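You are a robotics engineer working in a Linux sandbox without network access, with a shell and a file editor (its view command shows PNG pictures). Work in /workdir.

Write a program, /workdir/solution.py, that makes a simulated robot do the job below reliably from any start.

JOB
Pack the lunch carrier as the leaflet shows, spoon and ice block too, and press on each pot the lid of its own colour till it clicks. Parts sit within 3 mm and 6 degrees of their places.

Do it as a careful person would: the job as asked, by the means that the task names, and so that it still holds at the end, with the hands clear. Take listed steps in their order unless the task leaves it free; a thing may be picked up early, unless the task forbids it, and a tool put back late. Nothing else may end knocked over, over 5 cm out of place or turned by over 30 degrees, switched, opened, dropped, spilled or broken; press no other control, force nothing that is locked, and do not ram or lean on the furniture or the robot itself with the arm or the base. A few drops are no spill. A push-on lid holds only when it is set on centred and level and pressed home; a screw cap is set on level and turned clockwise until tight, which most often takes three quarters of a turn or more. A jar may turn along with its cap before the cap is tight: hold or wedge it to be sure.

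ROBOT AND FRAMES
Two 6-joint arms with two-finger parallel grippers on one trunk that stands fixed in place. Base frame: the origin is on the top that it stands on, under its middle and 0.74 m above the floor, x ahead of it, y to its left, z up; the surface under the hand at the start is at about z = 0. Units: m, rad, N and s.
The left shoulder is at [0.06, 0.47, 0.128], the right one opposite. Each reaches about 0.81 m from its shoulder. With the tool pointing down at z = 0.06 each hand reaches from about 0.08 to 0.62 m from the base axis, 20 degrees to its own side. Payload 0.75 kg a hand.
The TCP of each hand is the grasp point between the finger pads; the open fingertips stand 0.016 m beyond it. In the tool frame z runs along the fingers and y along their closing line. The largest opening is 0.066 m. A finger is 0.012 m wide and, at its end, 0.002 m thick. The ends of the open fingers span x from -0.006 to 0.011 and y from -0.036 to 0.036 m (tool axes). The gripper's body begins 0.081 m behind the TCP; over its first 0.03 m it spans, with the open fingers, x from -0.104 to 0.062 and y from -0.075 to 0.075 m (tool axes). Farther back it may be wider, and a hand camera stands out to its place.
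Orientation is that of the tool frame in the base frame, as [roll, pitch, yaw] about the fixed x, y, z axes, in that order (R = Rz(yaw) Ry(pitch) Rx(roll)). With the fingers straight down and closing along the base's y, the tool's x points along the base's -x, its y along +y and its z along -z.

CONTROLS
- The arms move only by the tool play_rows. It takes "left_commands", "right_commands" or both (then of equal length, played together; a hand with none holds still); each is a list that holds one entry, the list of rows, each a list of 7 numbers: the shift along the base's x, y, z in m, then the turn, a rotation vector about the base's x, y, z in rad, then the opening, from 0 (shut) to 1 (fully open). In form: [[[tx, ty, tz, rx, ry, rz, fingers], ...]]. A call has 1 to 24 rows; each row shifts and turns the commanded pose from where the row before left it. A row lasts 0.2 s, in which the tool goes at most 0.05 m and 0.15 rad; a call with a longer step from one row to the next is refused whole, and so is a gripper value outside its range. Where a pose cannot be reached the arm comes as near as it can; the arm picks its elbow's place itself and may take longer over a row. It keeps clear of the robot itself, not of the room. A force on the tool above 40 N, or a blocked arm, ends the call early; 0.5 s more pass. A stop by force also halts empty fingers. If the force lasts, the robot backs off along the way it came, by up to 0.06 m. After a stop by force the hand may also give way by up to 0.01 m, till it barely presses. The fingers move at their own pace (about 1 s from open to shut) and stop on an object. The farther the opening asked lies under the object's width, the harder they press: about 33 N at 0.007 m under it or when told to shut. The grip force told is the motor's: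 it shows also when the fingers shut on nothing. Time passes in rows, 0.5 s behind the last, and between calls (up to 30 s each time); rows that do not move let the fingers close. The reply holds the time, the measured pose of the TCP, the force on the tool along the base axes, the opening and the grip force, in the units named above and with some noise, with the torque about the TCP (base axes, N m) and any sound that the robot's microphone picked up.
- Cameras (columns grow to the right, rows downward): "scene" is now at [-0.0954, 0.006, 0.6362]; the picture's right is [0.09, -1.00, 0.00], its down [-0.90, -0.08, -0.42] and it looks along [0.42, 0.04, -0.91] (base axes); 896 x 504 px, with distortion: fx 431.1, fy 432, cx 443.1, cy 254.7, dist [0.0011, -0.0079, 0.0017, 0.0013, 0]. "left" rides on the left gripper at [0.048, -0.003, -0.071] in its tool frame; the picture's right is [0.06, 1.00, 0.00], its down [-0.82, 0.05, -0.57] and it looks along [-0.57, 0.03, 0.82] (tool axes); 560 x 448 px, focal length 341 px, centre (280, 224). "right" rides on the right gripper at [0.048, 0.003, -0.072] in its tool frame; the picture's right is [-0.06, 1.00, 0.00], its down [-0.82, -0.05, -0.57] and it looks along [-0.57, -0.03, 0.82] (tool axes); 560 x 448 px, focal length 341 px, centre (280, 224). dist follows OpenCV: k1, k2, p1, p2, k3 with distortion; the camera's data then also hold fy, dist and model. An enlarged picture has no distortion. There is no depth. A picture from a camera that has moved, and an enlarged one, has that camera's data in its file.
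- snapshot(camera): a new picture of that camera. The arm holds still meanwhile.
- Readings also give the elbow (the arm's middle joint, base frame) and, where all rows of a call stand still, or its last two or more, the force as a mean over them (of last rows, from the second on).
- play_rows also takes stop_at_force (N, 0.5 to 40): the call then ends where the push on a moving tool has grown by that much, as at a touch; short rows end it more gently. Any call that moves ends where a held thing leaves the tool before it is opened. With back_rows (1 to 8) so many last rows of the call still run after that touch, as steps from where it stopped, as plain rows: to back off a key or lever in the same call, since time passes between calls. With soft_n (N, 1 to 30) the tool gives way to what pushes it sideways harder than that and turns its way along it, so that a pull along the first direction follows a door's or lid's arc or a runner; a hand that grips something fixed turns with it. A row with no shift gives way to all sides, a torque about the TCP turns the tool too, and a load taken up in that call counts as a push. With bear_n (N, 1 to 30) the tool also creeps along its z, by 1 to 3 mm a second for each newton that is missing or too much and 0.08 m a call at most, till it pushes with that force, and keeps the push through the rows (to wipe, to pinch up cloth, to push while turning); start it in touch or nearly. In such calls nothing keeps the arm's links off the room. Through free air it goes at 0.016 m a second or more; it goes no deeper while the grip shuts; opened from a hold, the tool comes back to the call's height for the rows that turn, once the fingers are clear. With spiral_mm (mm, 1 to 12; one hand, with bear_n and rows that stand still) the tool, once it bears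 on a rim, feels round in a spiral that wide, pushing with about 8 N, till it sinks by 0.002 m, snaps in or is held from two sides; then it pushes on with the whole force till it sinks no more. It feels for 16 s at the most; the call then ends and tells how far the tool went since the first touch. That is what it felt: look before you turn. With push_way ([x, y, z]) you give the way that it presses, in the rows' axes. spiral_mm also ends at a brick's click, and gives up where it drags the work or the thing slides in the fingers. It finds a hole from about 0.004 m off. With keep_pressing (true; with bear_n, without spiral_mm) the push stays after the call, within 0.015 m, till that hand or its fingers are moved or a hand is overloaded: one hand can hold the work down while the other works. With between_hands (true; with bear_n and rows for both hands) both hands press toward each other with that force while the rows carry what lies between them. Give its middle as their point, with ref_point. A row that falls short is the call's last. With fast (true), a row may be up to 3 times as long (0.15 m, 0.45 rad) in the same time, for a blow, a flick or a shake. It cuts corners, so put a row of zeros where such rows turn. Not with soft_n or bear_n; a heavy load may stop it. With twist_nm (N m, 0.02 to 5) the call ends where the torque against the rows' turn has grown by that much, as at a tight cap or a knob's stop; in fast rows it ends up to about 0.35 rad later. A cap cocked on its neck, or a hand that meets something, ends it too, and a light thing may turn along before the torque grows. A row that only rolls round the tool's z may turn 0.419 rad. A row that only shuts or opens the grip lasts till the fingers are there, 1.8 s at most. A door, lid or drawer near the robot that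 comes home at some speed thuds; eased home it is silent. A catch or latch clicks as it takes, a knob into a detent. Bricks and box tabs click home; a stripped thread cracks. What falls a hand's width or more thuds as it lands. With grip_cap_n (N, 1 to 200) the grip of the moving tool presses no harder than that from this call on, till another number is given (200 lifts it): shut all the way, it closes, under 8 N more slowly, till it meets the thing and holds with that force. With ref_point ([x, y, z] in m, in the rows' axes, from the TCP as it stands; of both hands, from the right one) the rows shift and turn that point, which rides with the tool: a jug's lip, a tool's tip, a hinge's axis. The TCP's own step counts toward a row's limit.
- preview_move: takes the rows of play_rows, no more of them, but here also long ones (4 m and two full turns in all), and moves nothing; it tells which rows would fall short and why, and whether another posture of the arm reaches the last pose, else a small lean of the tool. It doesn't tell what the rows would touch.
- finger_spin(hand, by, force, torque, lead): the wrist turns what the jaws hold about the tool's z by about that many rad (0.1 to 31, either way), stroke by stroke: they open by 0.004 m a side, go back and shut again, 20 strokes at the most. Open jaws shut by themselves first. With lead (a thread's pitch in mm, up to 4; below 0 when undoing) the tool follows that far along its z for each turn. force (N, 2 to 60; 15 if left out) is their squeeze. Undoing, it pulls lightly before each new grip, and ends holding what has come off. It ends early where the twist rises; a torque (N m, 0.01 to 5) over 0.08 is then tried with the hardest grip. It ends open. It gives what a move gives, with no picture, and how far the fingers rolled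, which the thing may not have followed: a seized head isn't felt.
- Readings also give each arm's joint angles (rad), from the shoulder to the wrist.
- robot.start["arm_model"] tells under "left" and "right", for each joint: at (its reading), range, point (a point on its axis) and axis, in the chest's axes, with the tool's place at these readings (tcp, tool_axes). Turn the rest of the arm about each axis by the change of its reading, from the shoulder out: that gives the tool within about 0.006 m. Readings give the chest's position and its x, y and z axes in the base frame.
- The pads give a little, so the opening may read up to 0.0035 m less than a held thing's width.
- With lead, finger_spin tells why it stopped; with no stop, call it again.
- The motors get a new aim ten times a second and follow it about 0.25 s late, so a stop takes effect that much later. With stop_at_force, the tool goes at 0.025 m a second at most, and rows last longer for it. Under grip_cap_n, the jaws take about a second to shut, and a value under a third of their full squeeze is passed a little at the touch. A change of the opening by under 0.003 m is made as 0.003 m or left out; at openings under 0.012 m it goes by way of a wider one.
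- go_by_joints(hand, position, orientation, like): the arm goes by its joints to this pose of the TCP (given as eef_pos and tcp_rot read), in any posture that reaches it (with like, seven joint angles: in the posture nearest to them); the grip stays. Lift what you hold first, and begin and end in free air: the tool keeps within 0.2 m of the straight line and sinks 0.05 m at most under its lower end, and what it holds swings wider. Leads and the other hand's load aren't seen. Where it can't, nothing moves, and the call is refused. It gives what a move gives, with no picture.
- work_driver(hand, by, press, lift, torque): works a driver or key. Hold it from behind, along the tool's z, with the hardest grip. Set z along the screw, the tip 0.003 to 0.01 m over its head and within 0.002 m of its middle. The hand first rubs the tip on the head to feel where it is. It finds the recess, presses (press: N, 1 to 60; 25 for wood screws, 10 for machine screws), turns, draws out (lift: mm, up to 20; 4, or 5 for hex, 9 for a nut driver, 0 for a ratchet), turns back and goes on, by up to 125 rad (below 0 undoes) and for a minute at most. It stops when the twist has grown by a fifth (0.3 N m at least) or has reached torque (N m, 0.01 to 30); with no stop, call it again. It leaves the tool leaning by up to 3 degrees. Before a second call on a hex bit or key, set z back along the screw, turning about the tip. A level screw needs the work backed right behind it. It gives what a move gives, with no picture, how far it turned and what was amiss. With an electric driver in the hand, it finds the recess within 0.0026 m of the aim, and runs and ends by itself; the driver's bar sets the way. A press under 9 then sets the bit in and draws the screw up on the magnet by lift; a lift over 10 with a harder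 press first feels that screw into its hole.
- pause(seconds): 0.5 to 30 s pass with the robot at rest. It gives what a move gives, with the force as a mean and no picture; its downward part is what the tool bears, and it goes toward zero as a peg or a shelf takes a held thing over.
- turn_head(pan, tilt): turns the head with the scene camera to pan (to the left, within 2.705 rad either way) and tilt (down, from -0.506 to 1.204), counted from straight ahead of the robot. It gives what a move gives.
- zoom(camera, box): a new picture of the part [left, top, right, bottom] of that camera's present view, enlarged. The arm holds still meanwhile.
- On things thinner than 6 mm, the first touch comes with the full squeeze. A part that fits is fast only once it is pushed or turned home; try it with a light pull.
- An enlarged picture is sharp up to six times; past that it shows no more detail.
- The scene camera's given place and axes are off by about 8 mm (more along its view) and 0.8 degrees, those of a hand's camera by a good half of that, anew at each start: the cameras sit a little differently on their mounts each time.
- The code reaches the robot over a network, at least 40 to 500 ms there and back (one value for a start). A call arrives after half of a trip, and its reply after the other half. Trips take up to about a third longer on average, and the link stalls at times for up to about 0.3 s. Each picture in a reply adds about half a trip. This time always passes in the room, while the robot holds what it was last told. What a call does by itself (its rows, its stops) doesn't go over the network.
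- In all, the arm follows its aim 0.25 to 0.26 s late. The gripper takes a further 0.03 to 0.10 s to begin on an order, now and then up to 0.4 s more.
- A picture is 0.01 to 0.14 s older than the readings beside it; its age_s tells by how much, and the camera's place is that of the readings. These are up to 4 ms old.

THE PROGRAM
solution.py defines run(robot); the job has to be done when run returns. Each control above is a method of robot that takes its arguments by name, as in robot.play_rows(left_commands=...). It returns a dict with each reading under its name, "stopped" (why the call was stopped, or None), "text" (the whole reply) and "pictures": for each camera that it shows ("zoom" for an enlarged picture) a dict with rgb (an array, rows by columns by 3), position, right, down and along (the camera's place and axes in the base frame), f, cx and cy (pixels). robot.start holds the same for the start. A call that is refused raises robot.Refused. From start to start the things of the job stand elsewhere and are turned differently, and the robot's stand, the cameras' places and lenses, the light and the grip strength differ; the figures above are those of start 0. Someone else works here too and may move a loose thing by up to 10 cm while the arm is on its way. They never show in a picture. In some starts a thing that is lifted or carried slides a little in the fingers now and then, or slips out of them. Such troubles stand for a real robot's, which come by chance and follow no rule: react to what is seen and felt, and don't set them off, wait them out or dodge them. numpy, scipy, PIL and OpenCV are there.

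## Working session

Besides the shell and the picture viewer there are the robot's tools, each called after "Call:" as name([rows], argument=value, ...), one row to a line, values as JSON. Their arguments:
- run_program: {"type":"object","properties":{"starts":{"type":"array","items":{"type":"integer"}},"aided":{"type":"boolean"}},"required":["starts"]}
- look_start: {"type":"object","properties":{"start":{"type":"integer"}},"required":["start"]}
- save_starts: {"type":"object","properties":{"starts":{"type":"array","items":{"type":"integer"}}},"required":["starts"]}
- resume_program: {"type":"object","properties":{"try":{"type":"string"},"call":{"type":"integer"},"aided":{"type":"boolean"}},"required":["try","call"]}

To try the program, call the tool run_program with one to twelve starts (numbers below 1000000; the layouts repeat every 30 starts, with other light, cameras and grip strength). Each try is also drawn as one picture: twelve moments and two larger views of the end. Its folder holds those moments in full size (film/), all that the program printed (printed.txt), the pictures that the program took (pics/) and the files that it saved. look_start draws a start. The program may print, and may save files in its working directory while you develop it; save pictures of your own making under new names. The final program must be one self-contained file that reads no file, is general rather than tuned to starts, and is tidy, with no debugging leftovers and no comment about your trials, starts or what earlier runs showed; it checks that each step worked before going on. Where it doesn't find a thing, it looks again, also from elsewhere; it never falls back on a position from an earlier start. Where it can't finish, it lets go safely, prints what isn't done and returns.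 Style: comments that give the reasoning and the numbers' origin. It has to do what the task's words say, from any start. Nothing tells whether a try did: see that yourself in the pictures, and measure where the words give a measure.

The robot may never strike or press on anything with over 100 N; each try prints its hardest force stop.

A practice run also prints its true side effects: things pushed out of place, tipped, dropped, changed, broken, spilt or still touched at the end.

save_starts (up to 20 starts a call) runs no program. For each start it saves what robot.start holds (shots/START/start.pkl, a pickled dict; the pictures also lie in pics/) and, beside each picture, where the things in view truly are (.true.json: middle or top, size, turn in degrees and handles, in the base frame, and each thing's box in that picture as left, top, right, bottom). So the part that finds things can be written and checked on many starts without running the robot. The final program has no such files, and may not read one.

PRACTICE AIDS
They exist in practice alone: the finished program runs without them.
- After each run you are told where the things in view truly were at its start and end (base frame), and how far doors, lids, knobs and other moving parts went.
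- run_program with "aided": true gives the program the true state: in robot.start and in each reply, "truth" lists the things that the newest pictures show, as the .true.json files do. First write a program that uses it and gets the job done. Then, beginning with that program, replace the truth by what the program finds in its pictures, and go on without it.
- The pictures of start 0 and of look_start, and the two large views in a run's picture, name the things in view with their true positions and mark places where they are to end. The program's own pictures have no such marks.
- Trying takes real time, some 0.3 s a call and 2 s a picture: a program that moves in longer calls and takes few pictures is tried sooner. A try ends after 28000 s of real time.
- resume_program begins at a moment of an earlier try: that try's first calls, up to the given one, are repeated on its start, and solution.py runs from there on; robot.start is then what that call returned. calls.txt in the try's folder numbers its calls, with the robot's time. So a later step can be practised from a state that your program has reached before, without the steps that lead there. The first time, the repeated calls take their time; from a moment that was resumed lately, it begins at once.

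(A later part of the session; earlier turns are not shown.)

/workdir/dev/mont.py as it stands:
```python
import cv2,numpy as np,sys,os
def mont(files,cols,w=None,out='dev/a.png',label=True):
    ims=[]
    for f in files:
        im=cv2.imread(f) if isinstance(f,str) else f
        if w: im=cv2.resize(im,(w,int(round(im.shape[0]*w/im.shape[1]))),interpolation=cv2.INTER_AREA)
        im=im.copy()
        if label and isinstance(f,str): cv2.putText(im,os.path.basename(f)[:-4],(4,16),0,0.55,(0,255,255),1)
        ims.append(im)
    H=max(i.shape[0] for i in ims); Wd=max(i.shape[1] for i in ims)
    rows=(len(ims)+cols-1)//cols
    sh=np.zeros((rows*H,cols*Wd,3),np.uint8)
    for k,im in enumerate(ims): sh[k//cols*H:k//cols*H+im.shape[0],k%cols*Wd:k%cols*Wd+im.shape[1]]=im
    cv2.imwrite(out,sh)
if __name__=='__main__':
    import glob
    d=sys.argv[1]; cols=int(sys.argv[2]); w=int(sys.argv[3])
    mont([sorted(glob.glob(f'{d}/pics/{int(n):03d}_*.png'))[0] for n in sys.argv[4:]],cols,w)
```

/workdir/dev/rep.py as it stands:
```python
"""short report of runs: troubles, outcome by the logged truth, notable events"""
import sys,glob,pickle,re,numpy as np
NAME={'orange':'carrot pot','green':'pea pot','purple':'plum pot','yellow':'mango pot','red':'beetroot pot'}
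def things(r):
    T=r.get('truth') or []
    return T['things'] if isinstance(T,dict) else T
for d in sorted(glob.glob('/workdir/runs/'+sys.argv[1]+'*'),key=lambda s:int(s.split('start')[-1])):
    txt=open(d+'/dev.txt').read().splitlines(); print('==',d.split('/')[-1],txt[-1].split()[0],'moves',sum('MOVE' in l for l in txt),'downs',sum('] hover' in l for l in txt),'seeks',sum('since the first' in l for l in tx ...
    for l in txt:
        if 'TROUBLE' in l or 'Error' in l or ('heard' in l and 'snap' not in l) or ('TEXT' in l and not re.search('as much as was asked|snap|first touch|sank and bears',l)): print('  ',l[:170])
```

Call:
run_program(starts=[246,247,248,249,250,251,252,253,254,255,256,257])

```text
start 246: the program ran to its end; ended at 532 s after 326 calls; force stops 0; side effects: none; picture: runs/035_start246/film.png
truly, at the start (base frame, m): lunch carrier middle [0.349, 0.028, 0.014], turned 78.0 degrees; carrot pot middle [0.222, 0.243, 0.022], turned -51.0 degrees; pea pot middle [0.056, 0.116, 0.022], turned 31.0 degrees; plum pot middle [0.384, 0.3, 0.022], turned -81.0 degrees; mango pot middle [0.134, -0.009, 0.022], turned -50.0 degrees; beetroot pot middle [0.536, 0.293, 0.022], turned -15.0 degrees; ice block middle [0.197, 0.409, 0.032], turned 85.0 degrees; feeding spoon middle [0.441, -0.327, 0.006], turned 118.0 degrees; orange pot lid middle [0.308, -0.181, 0.007], turned 54.0 degrees; green pot lid middle [0.126, -0.201, 0.007], turned 5.0 degrees; purple pot lid middle [0.322, -0.289, 0.007], turned -88.0 degrees; yellow pot lid middle [0.249, -0.375, 0.007], turned -153.0 degrees; red pot lid middle [0.149, -0.1, 0.007], turned -136.0 degrees; leaflet middle [0.609, 0.007, 0.133], turned -89.0 degrees
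truly, at the end (base frame, m): lunch carrier middle [0.349, 0.028, 0.014], turned 78.0 degrees; carrot pot middle [0.272, -0.038, 0.032], turned -102.0 degrees; pea pot middle [0.289, 0.04, 0.032], turned -102.0 degrees; plum pot middle [0.305, 0.118, 0.032], turned -102.0 degrees; mango pot middle [0.351, -0.055, 0.032], turned -12.0 degrees; beetroot pot middle [0.368, 0.023, 0.032], turned -13.0 degrees; ice block middle [0.384, 0.101, 0.042], turned 78.0 degrees; feeding spoon middle [0.428, 0.003, 0.024], turned 78.0 degrees; orange pot lid middle [0.272, -0.038, 0.052], turned 78.0 degrees; green pot lid middle [0.289, 0.04, 0.052], turned -12.0 degrees; purple pot lid middle [0.305, 0.118, 0.052], turned -102.0 degrees; yellow pot lid middle [0.351, -0.055, 0.052], turned -102.0 degrees; red pot lid middle [0.368, 0.023, 0.052], turned -103.0 degrees
The carrier is packed.
real 532 cpu 37 pics 80

start 247: the program ran to its end; ended at 569 s after 348 calls; force stops 0; side effects: none; picture: runs/035_start247/film.png
truly, at the start (base frame, m): lunch carrier middle [0.336, -0.005, 0.014], turned 103.0 degrees; carrot pot middle [0.077, 0.275, 0.022], turned -82.0 degrees; pea pot middle [0.21, 0.36, 0.022], turned -158.0 degrees; plum pot middle [0.367, 0.324, 0.022], turned 176.0 degrees; mango pot middle [0.288, 0.328, 0.022], turned 3.0 degrees; beetroot pot middle [0.564, 0.289, 0.022], turned -169.0 degrees; ice block middle [0.16, 0.046, 0.032], turned 92.0 degrees; feeding spoon middle [0.303, -0.452, 0.006], turned -51.0 degrees; orange pot lid middle [0.523, -0.353, 0.007], turned 65.0 degrees; green pot lid middle [0.111, -0.171, 0.007], turned 57.0 degrees; purple pot lid middle [0.143, -0.274, 0.007], turned 47.0 degrees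; yellow pot lid middle [0.249, -0.293, 0.007], turned 178.0 degrees; red pot lid middle [0.093, -0.024, 0.007], turned -89.0 degrees; leaflet middle [0.585, -0.025, 0.133], turned -89.0 degrees
truly, at the end (base frame, m): lunch carrier middle [0.336, -0.004, 0.014], turned 103.0 degrees; carrot pot middle [0.294, -0.096, 0.032], turned -168.0 degrees; pea pot middle [0.277, -0.017, 0.032], turned -167.0 degrees; plum pot middle [0.259, 0.061, 0.032], turned 103.0 degrees; mango pot middle [0.373, -0.077, 0.032], turned 103.0 degrees; beetroot pot middle [0.355, 0.001, 0.032], turned -167.0 degrees; ice block middle [0.337, 0.079, 0.042], turned 103.0 degrees; feeding spoon middle [0.419, 0.009, 0.024], turned 103.0 degrees; orange pot lid middle [0.294, -0.096, 0.052], turned -168.0 degrees; green pot lid middle [0.277, -0.017, 0.052], turned 103.0 degrees; purple pot lid middle [0.259, 0.061, 0.052], turned -77.0 degrees; yellow pot lid middle [0.373, -0.077, 0.052], turned 103.0 degrees; red pot lid middle [0.355, 0.001, 0.052], turned -167.0 degrees
The carrier is packed.
real 585 cpu 43 pics 85

start 248: the program ran to its end; ended at 672 s after 376 calls; force stops 0; side effects: none; picture: runs/035_start248/film.png
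truly, at the start (base frame, m): lunch carrier middle [0.327, 0.023, 0.014], turned -89.0 degrees; carrot pot middle [0.275, 0.34, 0.022], turned 61.0 degrees; pea pot middle [0.045, 0.288, 0.022], turned 3.0 degrees; plum pot middle [0.151, -0.073, 0.022], turned 86.0 degrees; mango pot middle [0.352, 0.242, 0.022], turned 121.0 degrees; beetroot pot middle [0.449, 0.255, 0.022], turned -2.0 degrees; ice block middle [0.598, 0.32, 0.032], turned 51.0 degrees; feeding spoon middle [0.5, -0.425, 0.006], turned 86.0 degrees; orange pot lid middle [0.372, -0.282, 0.007], turned -107.0 degrees; green pot lid middle [0.234, -0.236, 0.007], turned 79.0 degrees; purple pot lid middle [0.346, -0.386, 0.007], turned -125.0 degrees; yellow pot lid middle [0.211, -0.399, 0.007], turned 44.0 degrees; red pot lid middle [0.346, -0.159, 0.007], turned 8.0 degrees; leaflet middle [0.586, -0.061, 0.133], turned -82.0 degrees
truly, at the end (base frame, m): lunch carrier middle [0.327, 0.024, 0.014], turned -89.0 degrees; carrot pot middle [0.387, 0.104, 0.032], turned 0.0 degrees; pea pot middle [0.388, 0.024, 0.032], turned -91.0 degrees; plum pot middle [0.389, -0.057, 0.032], turned 91.0 degrees; mango pot middle [0.308, 0.104, 0.032], turned 90.0 degrees; beetroot pot middle [0.308, 0.023, 0.032], turned -89.0 degrees; ice block middle [0.308, -0.056, 0.042], turned -89.0 degrees; feeding spoon middle [0.245, 0.03, 0.024], turned -89.0 degrees; orange pot lid middle [0.387, 0.104, 0.052], turned -89.0 degrees; green pot lid middle [0.388, 0.024, 0.052], turned 89.0 degrees; purple pot lid middle [0.389, -0.057, 0.052], turned -89.0 degrees; yellow pot lid middle [0.308, 0.104, 0.052], turned -90.0 degrees; red pot lid middle [0.308, 0.023, 0.052], turned 1.0 degrees
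the pink spoon does not sit in its place
The carrier is packed.
real 636 cpu 38 pics 94

start 249: the program ran to its end; ended at 588 s after 363 calls; force stops 0; side effects: none; picture: runs/035_start249/film.png
truly, at the start (base frame, m): lunch carrier middle [0.258, -0.041, 0.014], turned -94.0 degrees; carrot pot middle [0.199, 0.196, 0.022], turned 87.0 degrees; pea pot middle [0.365, 0.322, 0.022], turned -43.0 degrees; plum pot middle [0.056, 0.108, 0.022], turned 130.0 degrees; mango pot middle [0.473, 0.313, 0.022], turned 171.0 degrees; beetroot pot middle [0.073, 0.269, 0.022], turned -170.0 degrees; ice block middle [0.27, 0.138, 0.032], turned 131.0 degrees; feeding spoon middle [0.342, -0.443, 0.006], turned 11.0 degrees; orange pot lid middle [0.228, -0.229, 0.007], turned -126.0 degrees; green pot lid middle [0.069, -0.092, 0.007], turned 52.0 degrees; purple pot lid middle [0.328, -0.283, 0.007], turned -158.0 degrees; yellow pot lid middle [0.178, -0.316, 0.007], turned -10.0 degrees; red pot lid middle [0.512, -0.324, 0.007], turned 98.0 degrees; leaflet middle [0.502, -0.044, 0.133], turned -93.0 degrees
truly, at the end (base frame, m): lunch carrier middle [0.258, -0.04, 0.014], turned -94.0 degrees; carrot pot middle [0.324, 0.034, 0.032], turned 86.0 degrees; pea pot middle [0.318, -0.045, 0.032], turned -4.0 degrees; plum pot middle [0.312, -0.125, 0.032], turned 86.0 degrees; mango pot middle [0.244, 0.04, 0.032], turned 86.0 degrees; beetroot pot middle [0.238, -0.039, 0.032], turned 176.0 degrees; ice block middle [0.233, -0.119, 0.042], turned -94.0 degrees; feeding spoon middle [0.176, -0.029, 0.024], turned -94.0 degrees; orange pot lid middle [0.324, 0.034, 0.052], turned -94.0 degrees; green pot lid middle [0.318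, -0.045, 0.052], turned 176.0 degrees; purple pot lid middle [0.312, -0.125, 0.052], turned 176.0 degrees; yellow pot lid middle [0.244, 0.04, 0.052], turned 86.0 degrees; red pot lid middle [0.238, -0.039, 0.052], turned -94.0 degrees
the green pot has moved
stopped in row 6 (left hand): the held thing left the tool; the commanded pose is now the measured one
The carrier is packed.
real 570 cpu 24 pics 89

start 250: the program ran to its end; ended at 714 s after 387 calls; force stops 0; side effects: none; picture: runs/035_start250/film.png
truly, at the start (base frame, m): lunch carrier middle [0.229, -0.135, 0.014], turned -107.0 degrees; carrot pot middle [0.046, 0.145, 0.022], turned 145.0 degrees; pea pot middle [0.403, 0.299, 0.022], turned -163.0 degrees; plum pot middle [0.286, 0.139, 0.022], turned -31.0 degrees; mango pot middle [0.131, 0.277, 0.022], turned 17.0 degrees; beetroot pot middle [0.41, 0.128, 0.022], turned -44.0 degrees; ice block middle [0.22, 0.256, 0.032], turned -90.0 degrees; feeding spoon middle [0.346, -0.464, 0.006], turned -74.0 degrees; orange pot lid middle [0.185, -0.363, 0.007], turned -123.0 degrees; green pot lid middle [0.194, -0.463, 0.007], turned 180.0 degrees; purple pot lid middle [0.543, -0.33, 0.007], turned 18.0 degrees; yellow pot lid middle [0.276, -0.346, 0.007], turned -176.0 degrees; red pot lid middle [0.446, -0.317, 0.007], turned -28.0 degrees; leaflet middle [0.597, -0.017, 0.133], turned -85.0 degrees
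truly, at the end (base frame, m): lunch carrier middle [0.23, -0.134, 0.014], turned -107.0 degrees; carrot pot middle [0.313, -0.075, 0.032], turned -107.0 degrees; pea pot middle [0.289, -0.153, 0.032], turned 73.0 degrees; plum pot middle [0.264, -0.229, 0.032], turned -107.0 degrees; mango pot middle [0.235, -0.052, 0.032], turned 73.0 degrees; beetroot pot middle [0.212, -0.128, 0.032], turned -107.0 degrees; ice block middle [0.187, -0.205, 0.042], turned -107.0 degrees; feeding spoon middle [0.153, -0.103, 0.024], turned -107.0 degrees; orange pot lid middle [0.313, -0.075, 0.052], turned -107.0 degrees; green pot lid middle [0.289, -0.153, 0.052], turned -107.0 degrees; purple pot lid middle [0.264, -0.229, 0.052], turned 163.0 degrees; yellow pot lid middle [0.235, -0.052, 0.052], turned -107.0 degrees; red pot lid middle [0.212, -0.128, 0.052], turned -17.0 degrees
The carrier is packed.
real 678 cpu 43 pics 94

start 251: the program ran to its end; ended at 717 s after 434 calls; force stops 0; side effects: none; picture: runs/035_start251/film.png
truly, at the start (base frame, m): lunch carrier middle [0.351, -0.004, 0.014], turned -93.0 degrees; carrot pot middle [0.388, 0.202, 0.022], turned 159.0 degrees; pea pot middle [0.146, 0.335, 0.022], turned -50.0 degrees; plum pot middle [0.252, 0.271, 0.022], turned 83.0 degrees; mango pot middle [0.261, 0.416, 0.022], turned 105.0 degrees; beetroot pot middle [0.523, 0.352, 0.022], turned 87.0 degrees; ice block middle [0.213, 0.198, 0.032], turned -66.0 degrees; feeding spoon middle [0.369, -0.432, 0.006], turned 98.0 degrees; orange pot lid middle [0.289, -0.196, 0.007], turned -73.0 degrees; green pot lid middle [0.191, -0.061, 0.007], turned 18.0 degrees; purple pot lid middle [0.317, -0.302, 0.007], turned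 9.0 degrees; yellow pot lid middle [0.181, -0.26, 0.007], turned -77.0 degrees; red pot lid middle [0.418, -0.271, 0.007], turned -152.0 degrees; leaflet middle [0.597, -0.001, 0.133], turned -93.0 degrees
truly, at the end (base frame, m): lunch carrier middle [0.351, -0.004, 0.014], turned -93.0 degrees; carrot pot middle [0.417, 0.073, 0.032], turned 87.0 degrees; pea pot middle [0.411, -0.008, 0.032], turned 87.0 degrees; plum pot middle [0.407, -0.088, 0.032], turned -3.0 degrees; mango pot middle [0.337, 0.076, 0.032], turned -3.0 degrees; beetroot pot middle [0.332, -0.004, 0.032], turned -3.0 degrees; ice block middle [0.328, -0.082, 0.042], turned 87.0 degrees; feeding spoon middle [0.269, 0.006, 0.024], turned -93.0 degrees; orange pot lid middle [0.417, 0.073, 0.052], turned 87.0 degrees; green pot lid middle [0.411, -0.008, 0.052], turned -3.0 degrees; purple pot lid middle [0.407, -0.088, 0.052], turned 87.0 degrees; yellow pot lid middle [0.337, 0.076, 0.052], turned 87.0 degrees; red pot lid middle [0.332, -0.004, 0.052], turned -93.0 degrees
the pink spoon does not sit in its place
The carrier is packed.
real 710 cpu 51 pics 99

start 252: the program ran to its end; ended at 597 s after 371 calls; force stops 0; side effects: none; picture: runs/035_start252/film.png
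truly, at the start (base frame, m): lunch carrier middle [0.315, 0.063, 0.014], turned 90.0 degrees; carrot pot middle [0.061, 0.266, 0.022], turned -126.0 degrees; pea pot middle [0.124, 0.165, 0.022], turned 133.0 degrees; plum pot middle [0.239, 0.296, 0.022], turned 4.0 degrees; mango pot middle [0.29, 0.53, 0.022], turned -178.0 degrees; beetroot pot middle [0.419, 0.406, 0.022], turned -151.0 degrees; ice block middle [0.34, 0.352, 0.032], turned -6.0 degrees; feeding spoon middle [0.208, -0.342, 0.006], turned -7.0 degrees; orange pot lid middle [0.289, -0.194, 0.007], turned 176.0 degrees; green pot lid middle [0.133, -0.191, 0.007], turned -96.0 degrees; purple pot lid middle [0.546, -0.095, 0.007], turned -173.0 degrees; yellow pot lid middle [0.101, -0.027, 0.007], turned -12.0 degrees; red pot lid middle [0.367, -0.198, 0.007], turned -4.0 degrees; leaflet middle [0.586, 0.213, 0.133], turned -85.0 degrees
truly, at the end (base frame, m): lunch carrier middle [0.315, 0.064, 0.014], turned 89.0 degrees; carrot pot middle [0.254, -0.015, 0.032], turned -91.0 degrees; pea pot middle [0.253, 0.064, 0.032], turned 89.0 degrees; plum pot middle [0.255, 0.145, 0.032], turned -90.0 degrees; mango pot middle [0.333, -0.017, 0.032], turned 0.0 degrees; beetroot pot middle [0.335, 0.063, 0.032], turned 179.0 degrees; ice block middle [0.335, 0.145, 0.042], turned -90.0 degrees; feeding spoon middle [0.399, 0.056, 0.024], turned 90.0 degrees; orange pot lid middle [0.254, -0.015, 0.052], turned 179.0 degrees; green pot lid middle [0.253, 0.064, 0.052], turned -91.0 degrees; purple pot lid middle [0.255, 0.145, 0.052], turned -90.0 degrees; yellow pot lid middle [0.333, -0.017, 0.052], turned 89.0 degrees; red pot lid middle [0.335, 0.063, 0.052], turned 89.0 degrees;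 leaflet middle [0.586, 0.213, 0.133], turned -85.0 degrees
The carrier is packed.
real 606 cpu 38 pics 89

start 253: the program ran to its end; ended at 626 s after 394 calls; force stops 0; side effects: none; picture: runs/035_start253/film.png
truly, at the start (base frame, m): lunch carrier middle [0.253, -0.066, 0.014], turned -90.0 degrees; carrot pot middle [0.076, 0.296, 0.022], turned 130.0 degrees; pea pot middle [0.296, 0.383, 0.022], turned -90.0 degrees; plum pot middle [0.147, 0.109, 0.022], turned 120.0 degrees; mango pot middle [0.178, 0.266, 0.022], turned 90.0 degrees; beetroot pot middle [0.371, 0.239, 0.022], turned 21.0 degrees; ice block middle [0.399, 0.044, 0.032], turned -20.0 degrees; feeding spoon middle [0.471, -0.327, 0.006], turned 23.0 degrees; orange pot lid middle [0.345, -0.245, 0.007], turned -27.0 degrees; green pot lid middle [0.109, -0.289, 0.007], turned -151.0 degrees; purple pot lid middle [0.096, -0.049, 0.007], turned 105.0 degrees; yellow pot lid middle [0.289, -0.446, 0.007], turned 25.0 degrees; red pot lid middle [0.254, -0.347, 0.007], turned 5.0 degrees; leaflet middle [0.553, -0.05, 0.133], turned -93.0 degrees
truly, at the end (base frame, m): lunch carrier middle [0.254, -0.066, 0.014], turned -90.0 degrees; carrot pot middle [0.314, 0.016, 0.032], turned 91.0 degrees; pea pot middle [0.315, -0.065, 0.032], turned -90.0 degrees; plum pot middle [0.315, -0.146, 0.032], turned -89.0 degrees; mango pot middle [0.234, 0.014, 0.032], turned 90.0 degrees; beetroot pot middle [0.235, -0.065, 0.032], turned 0.0 degrees; ice block middle [0.236, -0.146, 0.042], turned 90.0 degrees; feeding spoon middle [0.171, -0.061, 0.024], turned -89.0 degrees; orange pot lid middle [0.314, 0.016, 0.052], turned 1.0 degrees; green pot lid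 middle [0.315, -0.065, 0.052], turned -180.0 degrees; purple pot lid middle [0.315, -0.146, 0.052], turned -179.0 degrees; yellow pot lid middle [0.234, 0.014, 0.052], turned 90.0 degrees; red pot lid middle [0.235, -0.065, 0.052], turned 90.0 degrees
the pink spoon does not sit in its place
the pink spoon does not sit in its place
The carrier is packed.
real 632 cpu 40 pics 95

start 254: the program ran to its end; ended at 775 s after 404 calls; force stops 0; side effects: none; picture: runs/035_start254/film.png
truly, at the start (base frame, m): lunch carrier middle [0.306, 0.0, 0.014], turned -90.0 degrees; carrot pot middle [0.245, 0.265, 0.022], turned 35.0 degrees; pea pot middle [0.326, 0.176, 0.022], turned 45.0 degrees; plum pot middle [0.425, 0.351, 0.022], turned -17.0 degrees; mango pot middle [0.125, -0.008, 0.022], turned 176.0 degrees; beetroot pot middle [0.351, 0.278, 0.022], turned 175.0 degrees; ice block middle [0.146, 0.318, 0.032], turned -110.0 degrees; feeding spoon middle [0.429, -0.394, 0.006], turned -87.0 degrees; orange pot lid middle [0.393, -0.233, 0.007], turned 39.0 degrees; green pot lid middle [0.181, -0.361, 0.007], turned -78.0 degrees; purple pot lid middle [0.321, -0.351, 0.007], turned -56.0 degrees; yellow pot lid middle [0.297, -0.223, 0.007], turned 90.0 degrees; red pot lid middle [0.552, -0.351, 0.007], turned -50.0 degrees; leaflet middle [0.572, 0.014, 0.133], turned -88.0 degrees
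truly, at the end (base frame, m): lunch carrier middle [0.307, 0.002, 0.014], turned -90.0 degrees; carrot pot middle [0.369, 0.082, 0.032], turned 0.0 degrees; pea pot middle [0.368, 0.003, 0.032], turned 0.0 degrees; plum pot middle [0.369, -0.077, 0.032], turned 0.0 degrees; mango pot middle [0.288, 0.083, 0.032], turned -180.0 degrees; beetroot pot middle [0.287, 0.001, 0.032], turned 90.0 degrees; ice block middle [0.289, -0.079, 0.042], turned 90.0 degrees; feeding spoon middle [0.224, 0.008, 0.024], turned -90.0 degrees; orange pot lid middle [0.369, 0.082, 0.052], turned 0.0 degrees; green pot lid middle [0.368, 0.003, 0.052], turned -180.0 degrees; purple pot lid middle [0.369, -0.077, 0.052], turned 0.0 degrees; yellow pot lid middle [0.288, 0.083, 0.052], turned -180.0 degrees; red pot lid middle [0.287, 0.001, 0.052], turned 0.0 degrees
the green pot is not where it was
stopped in row 8 (left hand): the held thing left the tool; the commanded pose is now the measured one
The carrier is packed.
real 736 cpu 35 pics 95

start 255: the program ran to its end; ended at 797 s after 389 calls; force stops 0; side effects: none; picture: runs/035_start255/film.png
truly, at the start (base frame, m): lunch carrier middle [0.209, 0.069, 0.014], turned -92.0 degrees; carrot pot middle [0.41, 0.271, 0.022], turned 140.0 degrees; pea pot middle [0.262, 0.26, 0.022], turned 16.0 degrees; plum pot middle [0.368, 0.149, 0.022], turned -46.0 degrees; mango pot middle [0.2, 0.381, 0.022], turned 26.0 degrees; beetroot pot middle [0.376, 0.422, 0.022], turned -51.0 degrees; ice block middle [0.331, 0.503, 0.032], turned 178.0 degrees; feeding spoon middle [0.468, -0.291, 0.006], turned 11.0 degrees; orange pot lid middle [0.415, -0.169, 0.007], turned 89.0 degrees; green pot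 lid middle [0.177, -0.163, 0.007], turned -100.0 degrees; purple pot lid middle [0.455, -0.091, 0.007], turned 88.0 degrees; yellow pot lid middle [0.187, -0.31, 0.007], turned 72.0 degrees; red pot lid middle [0.412, 0.019, 0.007], turned 165.0 degrees; leaflet middle [0.613, 0.171, 0.133], turned -91.0 degrees
truly, at the end (base frame, m): lunch carrier middle [0.21, 0.07, 0.014], turned -92.0 degrees; carrot pot middle [0.272, 0.147, 0.032], turned 88.0 degrees; pea pot middle [0.271, 0.067, 0.032], turned -1.0 degrees; plum pot middle [0.268, -0.013, 0.032], turned -92.0 degrees; mango pot middle [0.194, 0.15, 0.032], turned -2.0 degrees; beetroot pot middle [0.191, 0.071, 0.032], turned -92.0 degrees; ice block middle [0.188, -0.011, 0.042], turned 88.0 degrees; feeding spoon middle [0.127, 0.078, 0.024], turned -92.0 degrees; orange pot lid middle [0.272, 0.147, 0.052], turned -92.0 degrees; green pot lid middle [0.271, 0.067, 0.052], turned -91.0 degrees; purple pot lid middle [0.268, -0.013, 0.052], turned 88.0 degrees; yellow pot lid middle [0.194, 0.15, 0.052], turned -2.0 degrees; red pot lid middle [0.191, 0.071, 0.052], turned 88.0 degrees
the pink spoon does not sit in its place
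The carrier is packed.
real 731 cpu 29 pics 92

start 256: the program ran to its end; ended at 711 s after 381 calls; force stops 0; side effects: none; picture: runs/035_start256/film.png
truly, at the start (base frame, m): lunch carrier middle [0.326, 0.029, 0.014], turned -93.0 degrees; carrot pot middle [0.232, 0.223, 0.022], turned -26.0 degrees; pea pot middle [0.41, 0.428, 0.022], turned -31.0 degrees; plum pot middle [0.134, 0.161, 0.022], turned 127.0 degrees; mango pot middle [0.376, 0.256, 0.022], turned -14.0 degrees; beetroot pot middle [0.17, 0.369, 0.022], turned -122.0 degrees; ice block middle [0.266, 0.322, 0.032], turned 96.0 degrees; feeding spoon middle [0.428, -0.341, 0.006], turned -41.0 degrees; orange pot lid middle [0.331, -0.148, 0.007], turned -85.0 degrees; green pot lid middle [0.221, -0.236, 0.007], turned 101.0 degrees; purple pot lid middle [0.31, -0.239, 0.007], turned 154.0 degrees; yellow pot lid middle [0.108, -0.119, 0.007], turned -106.0 degrees; red pot lid middle [0.433, -0.182, 0.007], turned -146.0 degrees; leaflet middle [0.6, 0.013, 0.133], turned -87.0 degrees
truly, at the end (base frame, m): lunch carrier middle [0.326, 0.03, 0.014], turned -93.0 degrees; carrot pot middle [0.39, 0.107, 0.032], turned -93.0 degrees; pea pot middle [0.386, 0.026, 0.032], turned -3.0 degrees; plum pot middle [0.382, -0.054, 0.032], turned 177.0 degrees; mango pot middle [0.312, 0.11, 0.032], turned -3.0 degrees; beetroot pot middle [0.308, 0.03, 0.032], turned 177.0 degrees; ice block middle [0.302, -0.049, 0.042], turned -93.0 degrees; feeding spoon middle [0.244, 0.042, 0.024], turned -93.0 degrees; orange pot lid middle [0.39, 0.107, 0.052], turned -3.0 degrees; green pot lid middle [0.386, 0.026, 0.052], turned 87.0 degrees; purple pot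 lid middle [0.382, -0.054, 0.052], turned 177.0 degrees; yellow pot lid middle [0.312, 0.11, 0.052], turned 87.0 degrees; red pot lid middle [0.308, 0.03, 0.052], turned -93.0 degrees
the purple pot is not where it was
stopped in row 7 (left hand): the held thing left the tool; the commanded pose is now the measured one
The carrier is packed.
real 674 cpu 35 pics 90

start 257: the program ran to its end; ended at 625 s after 376 calls; force stops 0; side effects: none; picture: runs/035_start257/film.png
truly, at the start (base frame, m): lunch carrier middle [0.207, -0.028, 0.014], turned -167.0 degrees; carrot pot middle [0.26, 0.166, 0.022], turned -148.0 degrees; pea pot middle [0.32, 0.374, 0.022], turned -119.0 degrees; plum pot middle [0.315, 0.252, 0.022], turned 156.0 degrees; mango pot middle [0.447, 0.273, 0.022], turned 170.0 degrees; beetroot pot middle [0.452, 0.117, 0.022], turned -93.0 degrees; ice block middle [0.206, 0.276, 0.032], turned 119.0 degrees; feeding spoon middle [0.386, -0.391, 0.006], turned -111.0 degrees; orange pot lid middle [0.349, -0.214, 0.007], turned -101.0 degrees; green pot lid middle [0.212, -0.298, 0.007], turned 88.0 degrees; purple pot lid middle [0.431, -0.084, 0.007], turned 79.0 degrees; yellow pot lid middle [0.437, -0.184, 0.007], turned 53.0 degrees; red pot lid middle [0.535, -0.31, 0.007], turned 172.0 degrees; leaflet middle [0.596, 0.019, 0.133], turned -89.0 degrees
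truly, at the end (base frame, m): lunch carrier middle [0.207, -0.028, 0.014], turned -167.0 degrees; carrot pot middle [0.299, -0.069, 0.032], turned -167.0 degrees; pea pot middle [0.22, -0.087, 0.032], turned -167.0 degrees; plum pot middle [0.143, -0.106, 0.032], turned 103.0 degrees; mango pot middle [0.28, 0.008, 0.032], turned -167.0 degrees; beetroot pot middle [0.202, -0.01, 0.032], turned -77.0 degrees; ice block middle [0.124, -0.028, 0.042], turned 13.0 degrees; feeding spoon middle [0.193, 0.053, 0.024], turned -167.0 degrees; orange pot lid middle [0.299, -0.069, 0.052], turned -77.0 degrees; green pot lid middle [0.22, -0.087, 0.052], turned 103.0 degrees; purple pot lid middle [0.143, -0.106, 0.052], turned 103.0 degrees; yellow pot lid middle [0.28, 0.008, 0.052], turned 103.0 degrees; red pot lid middle [0.202, -0.01, 0.052], turned -77.0 degrees
the pink spoon has moved
the pink spoon does not sit in its place
The carrier is packed.
real 624 cpu 34 pics 92
```

```bash
cd /workdir; python dev/rep.py 035 | cut -c1-150; for s in 246 247 248 249 250 251 252 253 254 255 256 257; do echo == $s; grep -n "packed pink spoon \[\|packed pink spoon None\|audit pink" runs/035_start$s/dev.txt | cut -c1-120; done
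```

```text
== 035_start246 [326] moves 12 downs 12 seeks 0 snaps 5
== 035_start247 [348] moves 13 downs 12 seeks 0 snaps 5
== 035_start248 [376] moves 14 downs 14 seeks 0 snaps 5
   [304] TROUBLE the pink spoon does not sit in its place
== 035_start249 [363] moves 14 downs 12 seeks 0 snaps 5
   [34] TROUBLE the green pot has moved
   [44]   TEXT stopped in row 6 (left hand): the held thing left the tool; the commanded pose is now the measured one
   [44] TROUBLE stopped in row 6 (left hand): the held thing left the tool; the commanded pose is now the measured one
== 035_start250 [387] moves 15 downs 12 seeks 0 snaps 5
== 035_start251 [434] moves 15 downs 14 seeks 0 snaps 5
   [357] TROUBLE the pink spoon does not sit in its place
== 035_start252 [371] moves 13 downs 13 seeks 1 snaps 5
== 035_start253 [394] moves 14 downs 14 seeks 0 snaps 5
   [302] TROUBLE the pink spoon does not sit in its place
   [331] TROUBLE the pink spoon does not sit in its place
== 035_start254 [404] moves 14 downs 14 seeks 1 snaps 5
   [38] TROUBLE the green pot is not where it was
   [69]   TEXT stopped in row 8 (left hand): the held thing left the tool; the commanded pose is now the measured one
   [69] TROUBLE stopped in row 8 (left hand): the held thing left the tool; the commanded pose is now the measured one
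== 035_start255 [389] moves 13 downs 13 seeks 0 snaps 5
   [325] TROUBLE the pink spoon does not sit in its place
== 035_start256 [381] moves 15 downs 12 seeks 0 snaps 5
   [54] TROUBLE the purple pot is not where it was
   [92]   TEXT stopped in row 7 (left hand): the held thing left the tool; the commanded pose is now the measured one
   [92] TROUBLE stopped in row 7 (left hand): the held thing left the tool; the commanded pose is now the measured one
== 035_start257 [376] moves 14 downs 14 seeks 0 snaps 5
   [277] TROUBLE the pink spoon has moved
   [303] TROUBLE the pink spoon does not sit in its place
== 246
394:[296] packed pink spoon [-0.3  0.5  0.1 -0.4 -0.  -3.9]
409:[301] audit pink spoon [-1.1  0.3 -0.   0.   0.  -3.2]
452:[326] audit pink spoon [-1.   0.2 -0.   0.   0.1 -2.2]
== 247
423:[318] packed pink spoon [ 0.5 -0.3  0.1 -0.  -0.2  5. ]
438:[323] audit pink spoon [ 0.4 -0.3 -0.   0.  -0.   4. ]
479:[348] audit pink spoon [ 0.3 -0.4 -0.   0.  -0.   3.9]
== 248
406:[304] packed pink spoon [-3.1  0.9  0.1 -0.  -0.1 -6. ]
465:[344] packed pink spoon [-1.3  1.   0.   0.   0.   8.5]
480:[349] audit pink spoon [-1.3  0.6 -0.   0.1 -0.  11.6]
524:[376] audit pink spoon [-1.2  0.7 -0.   0.1 -0.  11.3]
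== 249
438:[330] packed pink spoon [-0.4  0.  -0.   0.   0.1  1.9]
453:[336] audit pink spoon [ 0.1 -0.  -0.   0.2 -0.   6.8]
496:[363] audit pink spoon [ 0.1  0.1 -0.   0.1 -0.   4.9]
== 250
446:[338] packed pink spoon [-0.6  0.5  0.1 -0.  -0.1 -1.9]
461:[344] audit pink spoon [-0.5  0.4 -0.   0.2  0.   0.2]
521:[387] audit pink spoon [-0.5  0.4 -0.   0.2  0.  -0.3]
== 251
462:[357] packed pink spoon [-2.9  1.4  0.2  0.1  0.  -1. ]
524:[401] packed pink spoon [1.6 0.7 0.1 0.  0.  2. ]
539:[406] audit pink spoon [ 2.   0.4 -0.   0.  -0.   4.3]
584:[434] audit pink spoon [ 1.8  0.4 -0.   0.  -0.   4.2]
== 252
450:[339] packed pink spoon [-1.  -0.7  0.1  0.4 -0.  -0.5]
465:[344] audit pink spoon [-1.6 -0.8 -0.   0.1  0.  -1. ]
510:[371] audit pink spoon [-1.5 -0.8 -0.   0.1  0.  -0.4]
== 253
413:[302] packed pink spoon [10.8  1.1  0.2 -0.  -0.1  3.2]
450:[331] packed pink spoon [-3.3  0.8  0.1  0.  -0.1 -4.5]
490:[360] packed pink spoon [-0.1  1.1  0.  -0.   0.1 -0.4]
505:[366] audit pink spoon [ 0.3  0.9 -0.   0.1  0.   2.7]
551:[394] audit pink spoon [ 0.3  1.  -0.   0.2  0.   2.5]
== 254
468:[351] packed pink spoon [-0.1  0.5  0.   0.  -0.2  0.7]
483:[356] audit pink spoon [-0.8  0.2 -0.   0.1  0.   3.8]
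559:[404] audit pink spoon [-0.7  0.2 -0.   0.1 -0.   7.2]
== 255
421:[315] packed pink spoon [-1.9 -0.5  0.1  0.   0.1  0.3]
436:[321] audit pink spoon [-2.3 -0.4 -0.   0.2 -0.1  2.3]
441:[325] packed pink spoon [-3.1 -0.4  0.   0.   0.  -1.7]
485:[354] packed pink spoon [ 0.  -0.2 -0.   0.   0.1 -1.4]
500:[360] audit pink spoon [ 0.5 -0.3 -0.   0.2 -0.1  4. ]
545:[389] audit pink spoon [ 0.2 -0.1 -0.   0.2 -0.1  5. ]
== 256
458:[349] packed pink spoon [-1.5  0.5  0.1 -0.2  0.   2.5]
473:[354] audit pink spoon [-2.   0.2 -0.   0.1 -0.1  8.4]
516:[381] audit pink spoon [-2.   0.2 -0.   0.1 -0.1  9.7]
== 257
416:[303] packed pink spoon [-3.1 -0.   0.1  0.   0.1 -2.8]
476:[346] packed pink spoon [ 1.4  1.2  0.1 -0.3  0.  -1.6]
491:[353] audit pink spoon [ 1.3  1.4 -0.   0.2 -0.  -1.1]
529:[376] audit pink spoon [ 1.1  1.6 -0.   0.2 -0.1 -0.8]
```

```bash
cd /workdir; for s in 248 251 253 257; do echo == $s; awk '/MOVE pink spoon/{p=1} p{print} /TROUBLE the pink spoon does not sit/{if(p)exit}' runs/035_start$s/dev.txt | grep -v "  mv \|TEXT" | cut -c1-130 | tail -16; done; cat src/p6_arm.py
```

```text
== 248
[277] MOVE pink spoon right 0.58 0 [0.256 0.001 0.018]
[280]   fit pink spoon pic70 1.00 n153 d [1.5 6.4 0.8] [-4 -5 23]
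[283]   fit pink spoon pic71 1.00 n177 d [ 2.  -0.1  2.1] [ 1 -1  0]
[285] picked pink spoon 0.0129 [ 1.1 -0.7  0.1  1.9  9.3  0.1]
[290]   fit held pink spoon pic72 1.00 n155 d [-0.3  0.  -0.5] [0 4 2]
[290]   fit carrier pic72 0.68 n80 d [-0.2  0.1 -0.4] [ 1 -1  0]
[292]   fit held pink spoon pic73 0.97 n149 d [-0.1  0.  -0.2] [0 2 0]
[292]   fit carrier pic73 0.78 n86 d [ 0.1  0.3 -0.5] [ 0  0 -1]
[295]   fit held pink spoon pic74 1.00 n154 d [-0.2 -0.  -0.3] [0 1 0]
[295]   fit carrier pic74 0.83 n87 d [-0.6  0.4 -0.1] [1 0 0]
[298] hover [-0.4 -0.1 -1.4  0.1  0.1 -1.4]
[301] down [-0.9 -2.2 -0.8 -8.9  4.3  3.6] [-0.8 -1.6  6.8]
[304]   fit carrier pic75 0.83 n157 d [ 0.1  0.  -0.1] [-1  0 -1]
[304]   fit packed pink spoon pic75 0.90 n82 d [-3.1  0.9  0.1] [ 0  0 -6]
[304] packed pink spoon [-3.1  0.9  0.1 -0.  -0.1 -6. ]
[304] TROUBLE the pink spoon does not sit in its place
== 251
[326] MOVE pink spoon right 0.57 0 [ 0.261 -0.017  0.018]
[329]   fit pink spoon pic75 0.92 n125 d [-8.7 -6.7  1.2] [-1 -1 42]
[332]   fit pink spoon pic76 1.00 n178 d [3.  0.1 1.1] [0 1 0]
[334] picked pink spoon 0.0129 [ 0.2  0.9  0.4 -0.2  2.3  0.7]
[339]   fit held pink spoon pic77 0.93 n143 d [-0.2 -0.1 -1. ] [ 0  4 -1]
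[339]   fit carrier pic77 0.65 n97 d [-0.4 -0.4 -0. ] [-2 -1  2]
[341]   fit held pink spoon pic78 0.94 n145 d [-0.3 -0.  -0.5] [0 4 0]
[341]   fit carrier pic78 0.64 n97 d [-0.  -0.  -0.1] [-1 -1  1]
[344]   fit held pink spoon pic79 0.94 n146 d [-0.3  0.  -0.4] [0 3 0]
[344]   fit carrier pic79 0.72 n106 d [ 0.1 -0.3  0.1] [0 2 0]
[351] hover [-1.1 -0.4  3.   4.  -1.   0.6]
[354] down [ -0.6  -1.7  -0.9 -11.7   5.1   2.1] [-1.9 -3.7 11.8]
[357]   fit carrier pic80 0.83 n192 d [-0.2 -0.2  0.2] [-1  2  1]
[357]   fit packed pink spoon pic80 0.94 n118 d [-2.9  1.4  0.2] [ 0  0 -1]
[357] packed pink spoon [-2.9  1.4  0.2  0.1  0.  -1. ]
[357] TROUBLE the pink spoon does not sit in its place
== 253
[277] MOVE pink spoon right 3.84 -15 [ 0.172 -0.092  0.018]
[280]   fit pink spoon pic68 1.00 n98 d [2.8 0.1 1.4] [ 2 -2 49]
[283]   fit pink spoon pic69 1.00 n133 d [-0.5 -0.4  1.3] [ 0  0 -1]
[285] picked pink spoon 0.0127 [ 1.1 -0.1 -0.4 -0.4 -3.7 -5.3]
[288]   fit held pink spoon pic70 0.99 n87 d [ 0.2 -0.1 -0.3] [ 0 -4 -2]
[288]   fit carrier pic70 0.66 n47 d [ 0.2 -1.3 -0.6] [-5 -1  7]
[290]   fit held pink spoon pic71 1.00 n89 d [ 0.2 -0.  -0.3] [ 0 -3 -1]
[290]   fit carrier pic71 0.78 n124 d [ 0.1  0.3 -0. ] [-1 -4 -2]
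[293]   fit held pink spoon pic72 0.99 n87 d [ 0.1  0.  -0.1] [ 0 -2  0]
[293]   fit carrier pic72 0.80 n40 d [ 0.3  0.3 -0.5] [ 1 -2  1]
[295] hover [-0.1  0.7 -2.2  0.5 -0.2 -0.4]
[299] down [-0.5 -1.  -2.8 -9.   4.7 -4.1] [-0.4  0.5 -0.8]
[302]   fit carrier pic73 0.85 n98 d [ 2.3 -0.1 -0.3] [ 2  3 -3]
[302]   fit packed pink spoon pic73 0.84 n72 d [10.8  1.1  0.2] [0 0 3]
[302] packed pink spoon [10.8  1.1  0.2 -0.  -0.1  3.2]
[302] TROUBLE the pink spoon does not sit in its place
== 257
[277] MOVE pink spoon right 0.59 0 [0.169 0.045 0.018]
[281]   fit pink spoon pic69 0.96 n130 d [-5.7  1.   0.2] [  0  -4 -10]
[284]   fit pink spoon pic70 1.00 n174 d [ 2.3 -0.3  1.3] [ 0 -1  1]
[286] picked pink spoon 0.0128 [-0.7 -1.8 -0.1  1.7  0.1 -1.5]
[289]   fit held pink spoon pic71 0.99 n143 d [-0.3 -0.1 -0.7] [0 4 0]
[289]   fit carrier pic71 0.79 n103 d [ 0.8 -0.8  0.9] [ 0 -2  4]
[291]   fit held pink spoon pic72 1.00 n144 d [-0.4 -0.  -0.2] [0 4 0]
[291]   fit carrier pic72 0.82 n141 d [-0.3  0.1  0.4] [0 1 1]
[294]   fit held pink spoon pic73 1.00 n143 d [-0.2 -0.  -0.3] [0 1 0]
[294]   fit carrier pic73 0.90 n132 d [-0.  -0.2 -0.1] [-1 -2  0]
[296] hover [ 0.5  0.5 -1.3  0.8 -4.6 -3.7]
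[300] down [-1.3 -1.5 -1.4 -9.2  6.1  2.8] [ 0.8  3.4 13.5]
[303]   fit carrier pic74 0.87 n181 d [ 0.2 -0.4  0.7] [ 0 -1  2]
[303]   fit packed pink spoon pic74 0.98 n129 d [-3.1 -0.   0.1] [ 0  0 -3]
[303] packed pink spoon [-3.1 -0.   0.1  0.   0.1 -2.8]
[303] TROUBLE the pink spoon does not sit in its place
# ---------------------------------------------------------------- moving an arm

BRISK, STEADY, SLOW = 0.045, 0.012, 0.006      # lengths of a row


def trailing(hand, q):
    """By how much each joint trails its command, as measured in free air: a sag, which at the shoulder
    grows with the reach, and friction's play, which counts against the way the joint last turned."""
    reach = np.linalg.norm(forward(hand, q)[:2, 3] - shoulder(hand)[:2])
    return (np.array([0, 0.015 - 0.057 * reach, 0.011, 0, -0.023, 0]),
            np.array([0.0023, 0.004 + 0.017 * reach, 0.007, 0.0033, 0.0035, 0.003]))


class Arm:
    """Moves the tool to true poses: it undoes the learnt errors and leads each joint by what it trails."""

    def __init__(self, robot, hand, calibration):
        self.robot, self.hand, self.calibration = robot, hand, calibration
        self.slack = np.zeros(6)        # where in its play each joint is, from -1 to 1
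        self.q, self.opening, self.snaps = None, FULL_OPENING, 0
        self.read(robot.start)
        # The camera's given place is a constant step away from where the tool's reading puts it.
        camera = forward(hand, self.q) @ HAND_CAMERA[hand]
        self.picture_offset = robot.start['pictures'][hand]['position'] - camera[:3, 3]

    @property
    def tool(self):
        return self.calibration.true_tool(self.hand, self.q)

    def read(self, reply):
        roll, pitch, yaw = reply[self.hand + '_tcp_rot']
        self.note_reading(pose(rz(yaw) @ ry(pitch) @ rx(roll), reply[self.hand + '_eef_pos']))
        self.width, self.force = reply[self.hand + '_width'], np.array(reply[self.hand + '_contact_force'])
        self.snaps += any(word in reply.get('heard', '') for word in ('snap', 'click'))

    def note_reading(self, T):
        if self.q is not None:
            self.calibration.moved(self.hand, forward(self.hand, self.q), T)
        self.q = inverse(self.hand, T)

    def look(self):
        picture = dict(self.robot.snapshot(camera=self.hand)['pictures'][self.hand])
        picture['position'] = picture['position'] - self.picture_offset
        view = View(self.hand, picture, self.width)
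        view.hide_fingers(self.calibration.mount(self.hand))
        before = self.q
        self.note_reading(view.read_pose @ inv(HAND_CAMERA[self.hand]))     # the joints creep on at rest
        self.slack = np.clip(self.slack + (before - self.q) / trailing(self.hand, self.q)[1], -1, 1)
        return view

    def play(self, rows, **options):
        """Plays rows of shift and turn; tells why they were stopped, if they were."""
        for first in range(0, len(rows), 24):
            commands = [[*map(float, row), self.opening / FULL_OPENING] for row in rows[first:first + 24]]
            reply = self.robot.play_rows(**{self.hand + '_commands': [commands]}, **options)
            self.read(reply)
            if reply['stopped']:
                return reply['stopped']
        return None

    def command(self, q, slack):
        """The commanded pose under which the joints come to rest at q."""
        sag, play = trailing(self.hand, q)
        return forward(self.hand, q + sag + slack * play)

    def follow(self, way, step, **options):
        """Goes through these poses in rows no longer than step."""
        start, q, slack, rows = self.q, self.q, self.slack, []
        command = self.command(q, slack)
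        for T in way:
            ahead = self.calibration.joints_for(self.hand, T)
            slack = slack + (np.sign(ahead - q) - slack) * np.minimum(1, np.abs(ahead - q) / 0.003)
            q = ahead
            for following in straight(command, self.command(q, slack), step):
                rows.append(np.r_[following[:3, 3] - command[:3, 3], rotvec(following[:3, :3] @ command[:3, :3].T)])
                command = following
        stopped = self.play(rows + [np.zeros(6)], **options)
        if stopped:
            # A stop takes the command back along its way, mostly downward, to where the tool has got.
            command, (sag, play) = self.command(self.q, slack), trailing(self.hand, self.q)
            command[2, 3] = forward(self.hand, self.q)[2, 3]
            slack = (inverse(self.hand, command) - self.q - sag) / play
        elif len(way) <= 2:
            slack = slack + (self.q - start) / 0.002      # over a short way no joint turns back
        self.slack = np.clip(slack, -1, 1)
        dev('move', self.hand, q - self.q, self.miss(way[-1]), len(rows), stopped, self.force)  #DEV
        return stopped

    def go(self, way, step=BRISK):
        """As follow, through free air."""
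        stopped = self.follow(way, step)
        if stopped or np.linalg.norm(self.miss(way[-1])[:3]) > 0.04:
            raise Trouble(stopped or f'the {self.hand} arm fell short')

    def go_straight(self, goal, step):
        self.go(straight(self.tool, goal, 0.02), step)

    def feel(self, goal, force):
        """Goes slowly toward a pose till the push grows by this force."""
        self.follow(straight(self.tool, goal, 0.02), SLOW, stop_at_force=force)

    def lower(self, goal, force):
        """Feels its way down. Friction can feign a touch, so only a harder push that gets nowhere is one."""
        for extra in (0, 0, 3, 6, 6):
            before = self.tool[2, 3]
            self.feel(goal, force + extra)
            if self.miss(goal)[2] > -0.004 or (extra == 6 and before - self.tool[2, 3] < 0.001):
                break

    def seek(self):
        """From a touch on a rim, feels round for the hole and sinks into it."""
        self.play([np.zeros(6)], bear_n=8, spiral_mm=5, push_way=[0, 0, -1])
        self.slack = np.zeros(6)

    def miss(self, goal):
        """Shift and turn, in base axes, that the tool still lacks."""
        tool = self.tool
        return np.r_[goal[:3, 3] - tool[:3, 3], rotvec(goal[:3, :3] @ tool[:3, :3].T)]

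    def settle(self, goal, within):
        """Creeps down to a pose till it is within so much sideways. Each correction also sinks a
        little, so that the shoulder, which has the most play, need not turn back."""
        self.go_straight(raised(goal, 0.006), SLOW)
        for _ in range(6):
            miss = self.miss(goal)
            if np.hypot(*miss[:2]) < within and abs(miss[2]) < 0.004 and np.linalg.norm(miss[3:]) < 0.02:
                break
            self.go_straight(raised(goal, np.clip(-miss[2] - 0.002, -0.001, 0.003)), SLOW)

    def set_opening(self, opening):
        self.opening = opening
        self.play([np.zeros(6)] * 2)
```

```bash
cd /workdir; python dev/show2.py 3 500 035_253:68,69,70,71,72,73
```

```text
(no output)
```

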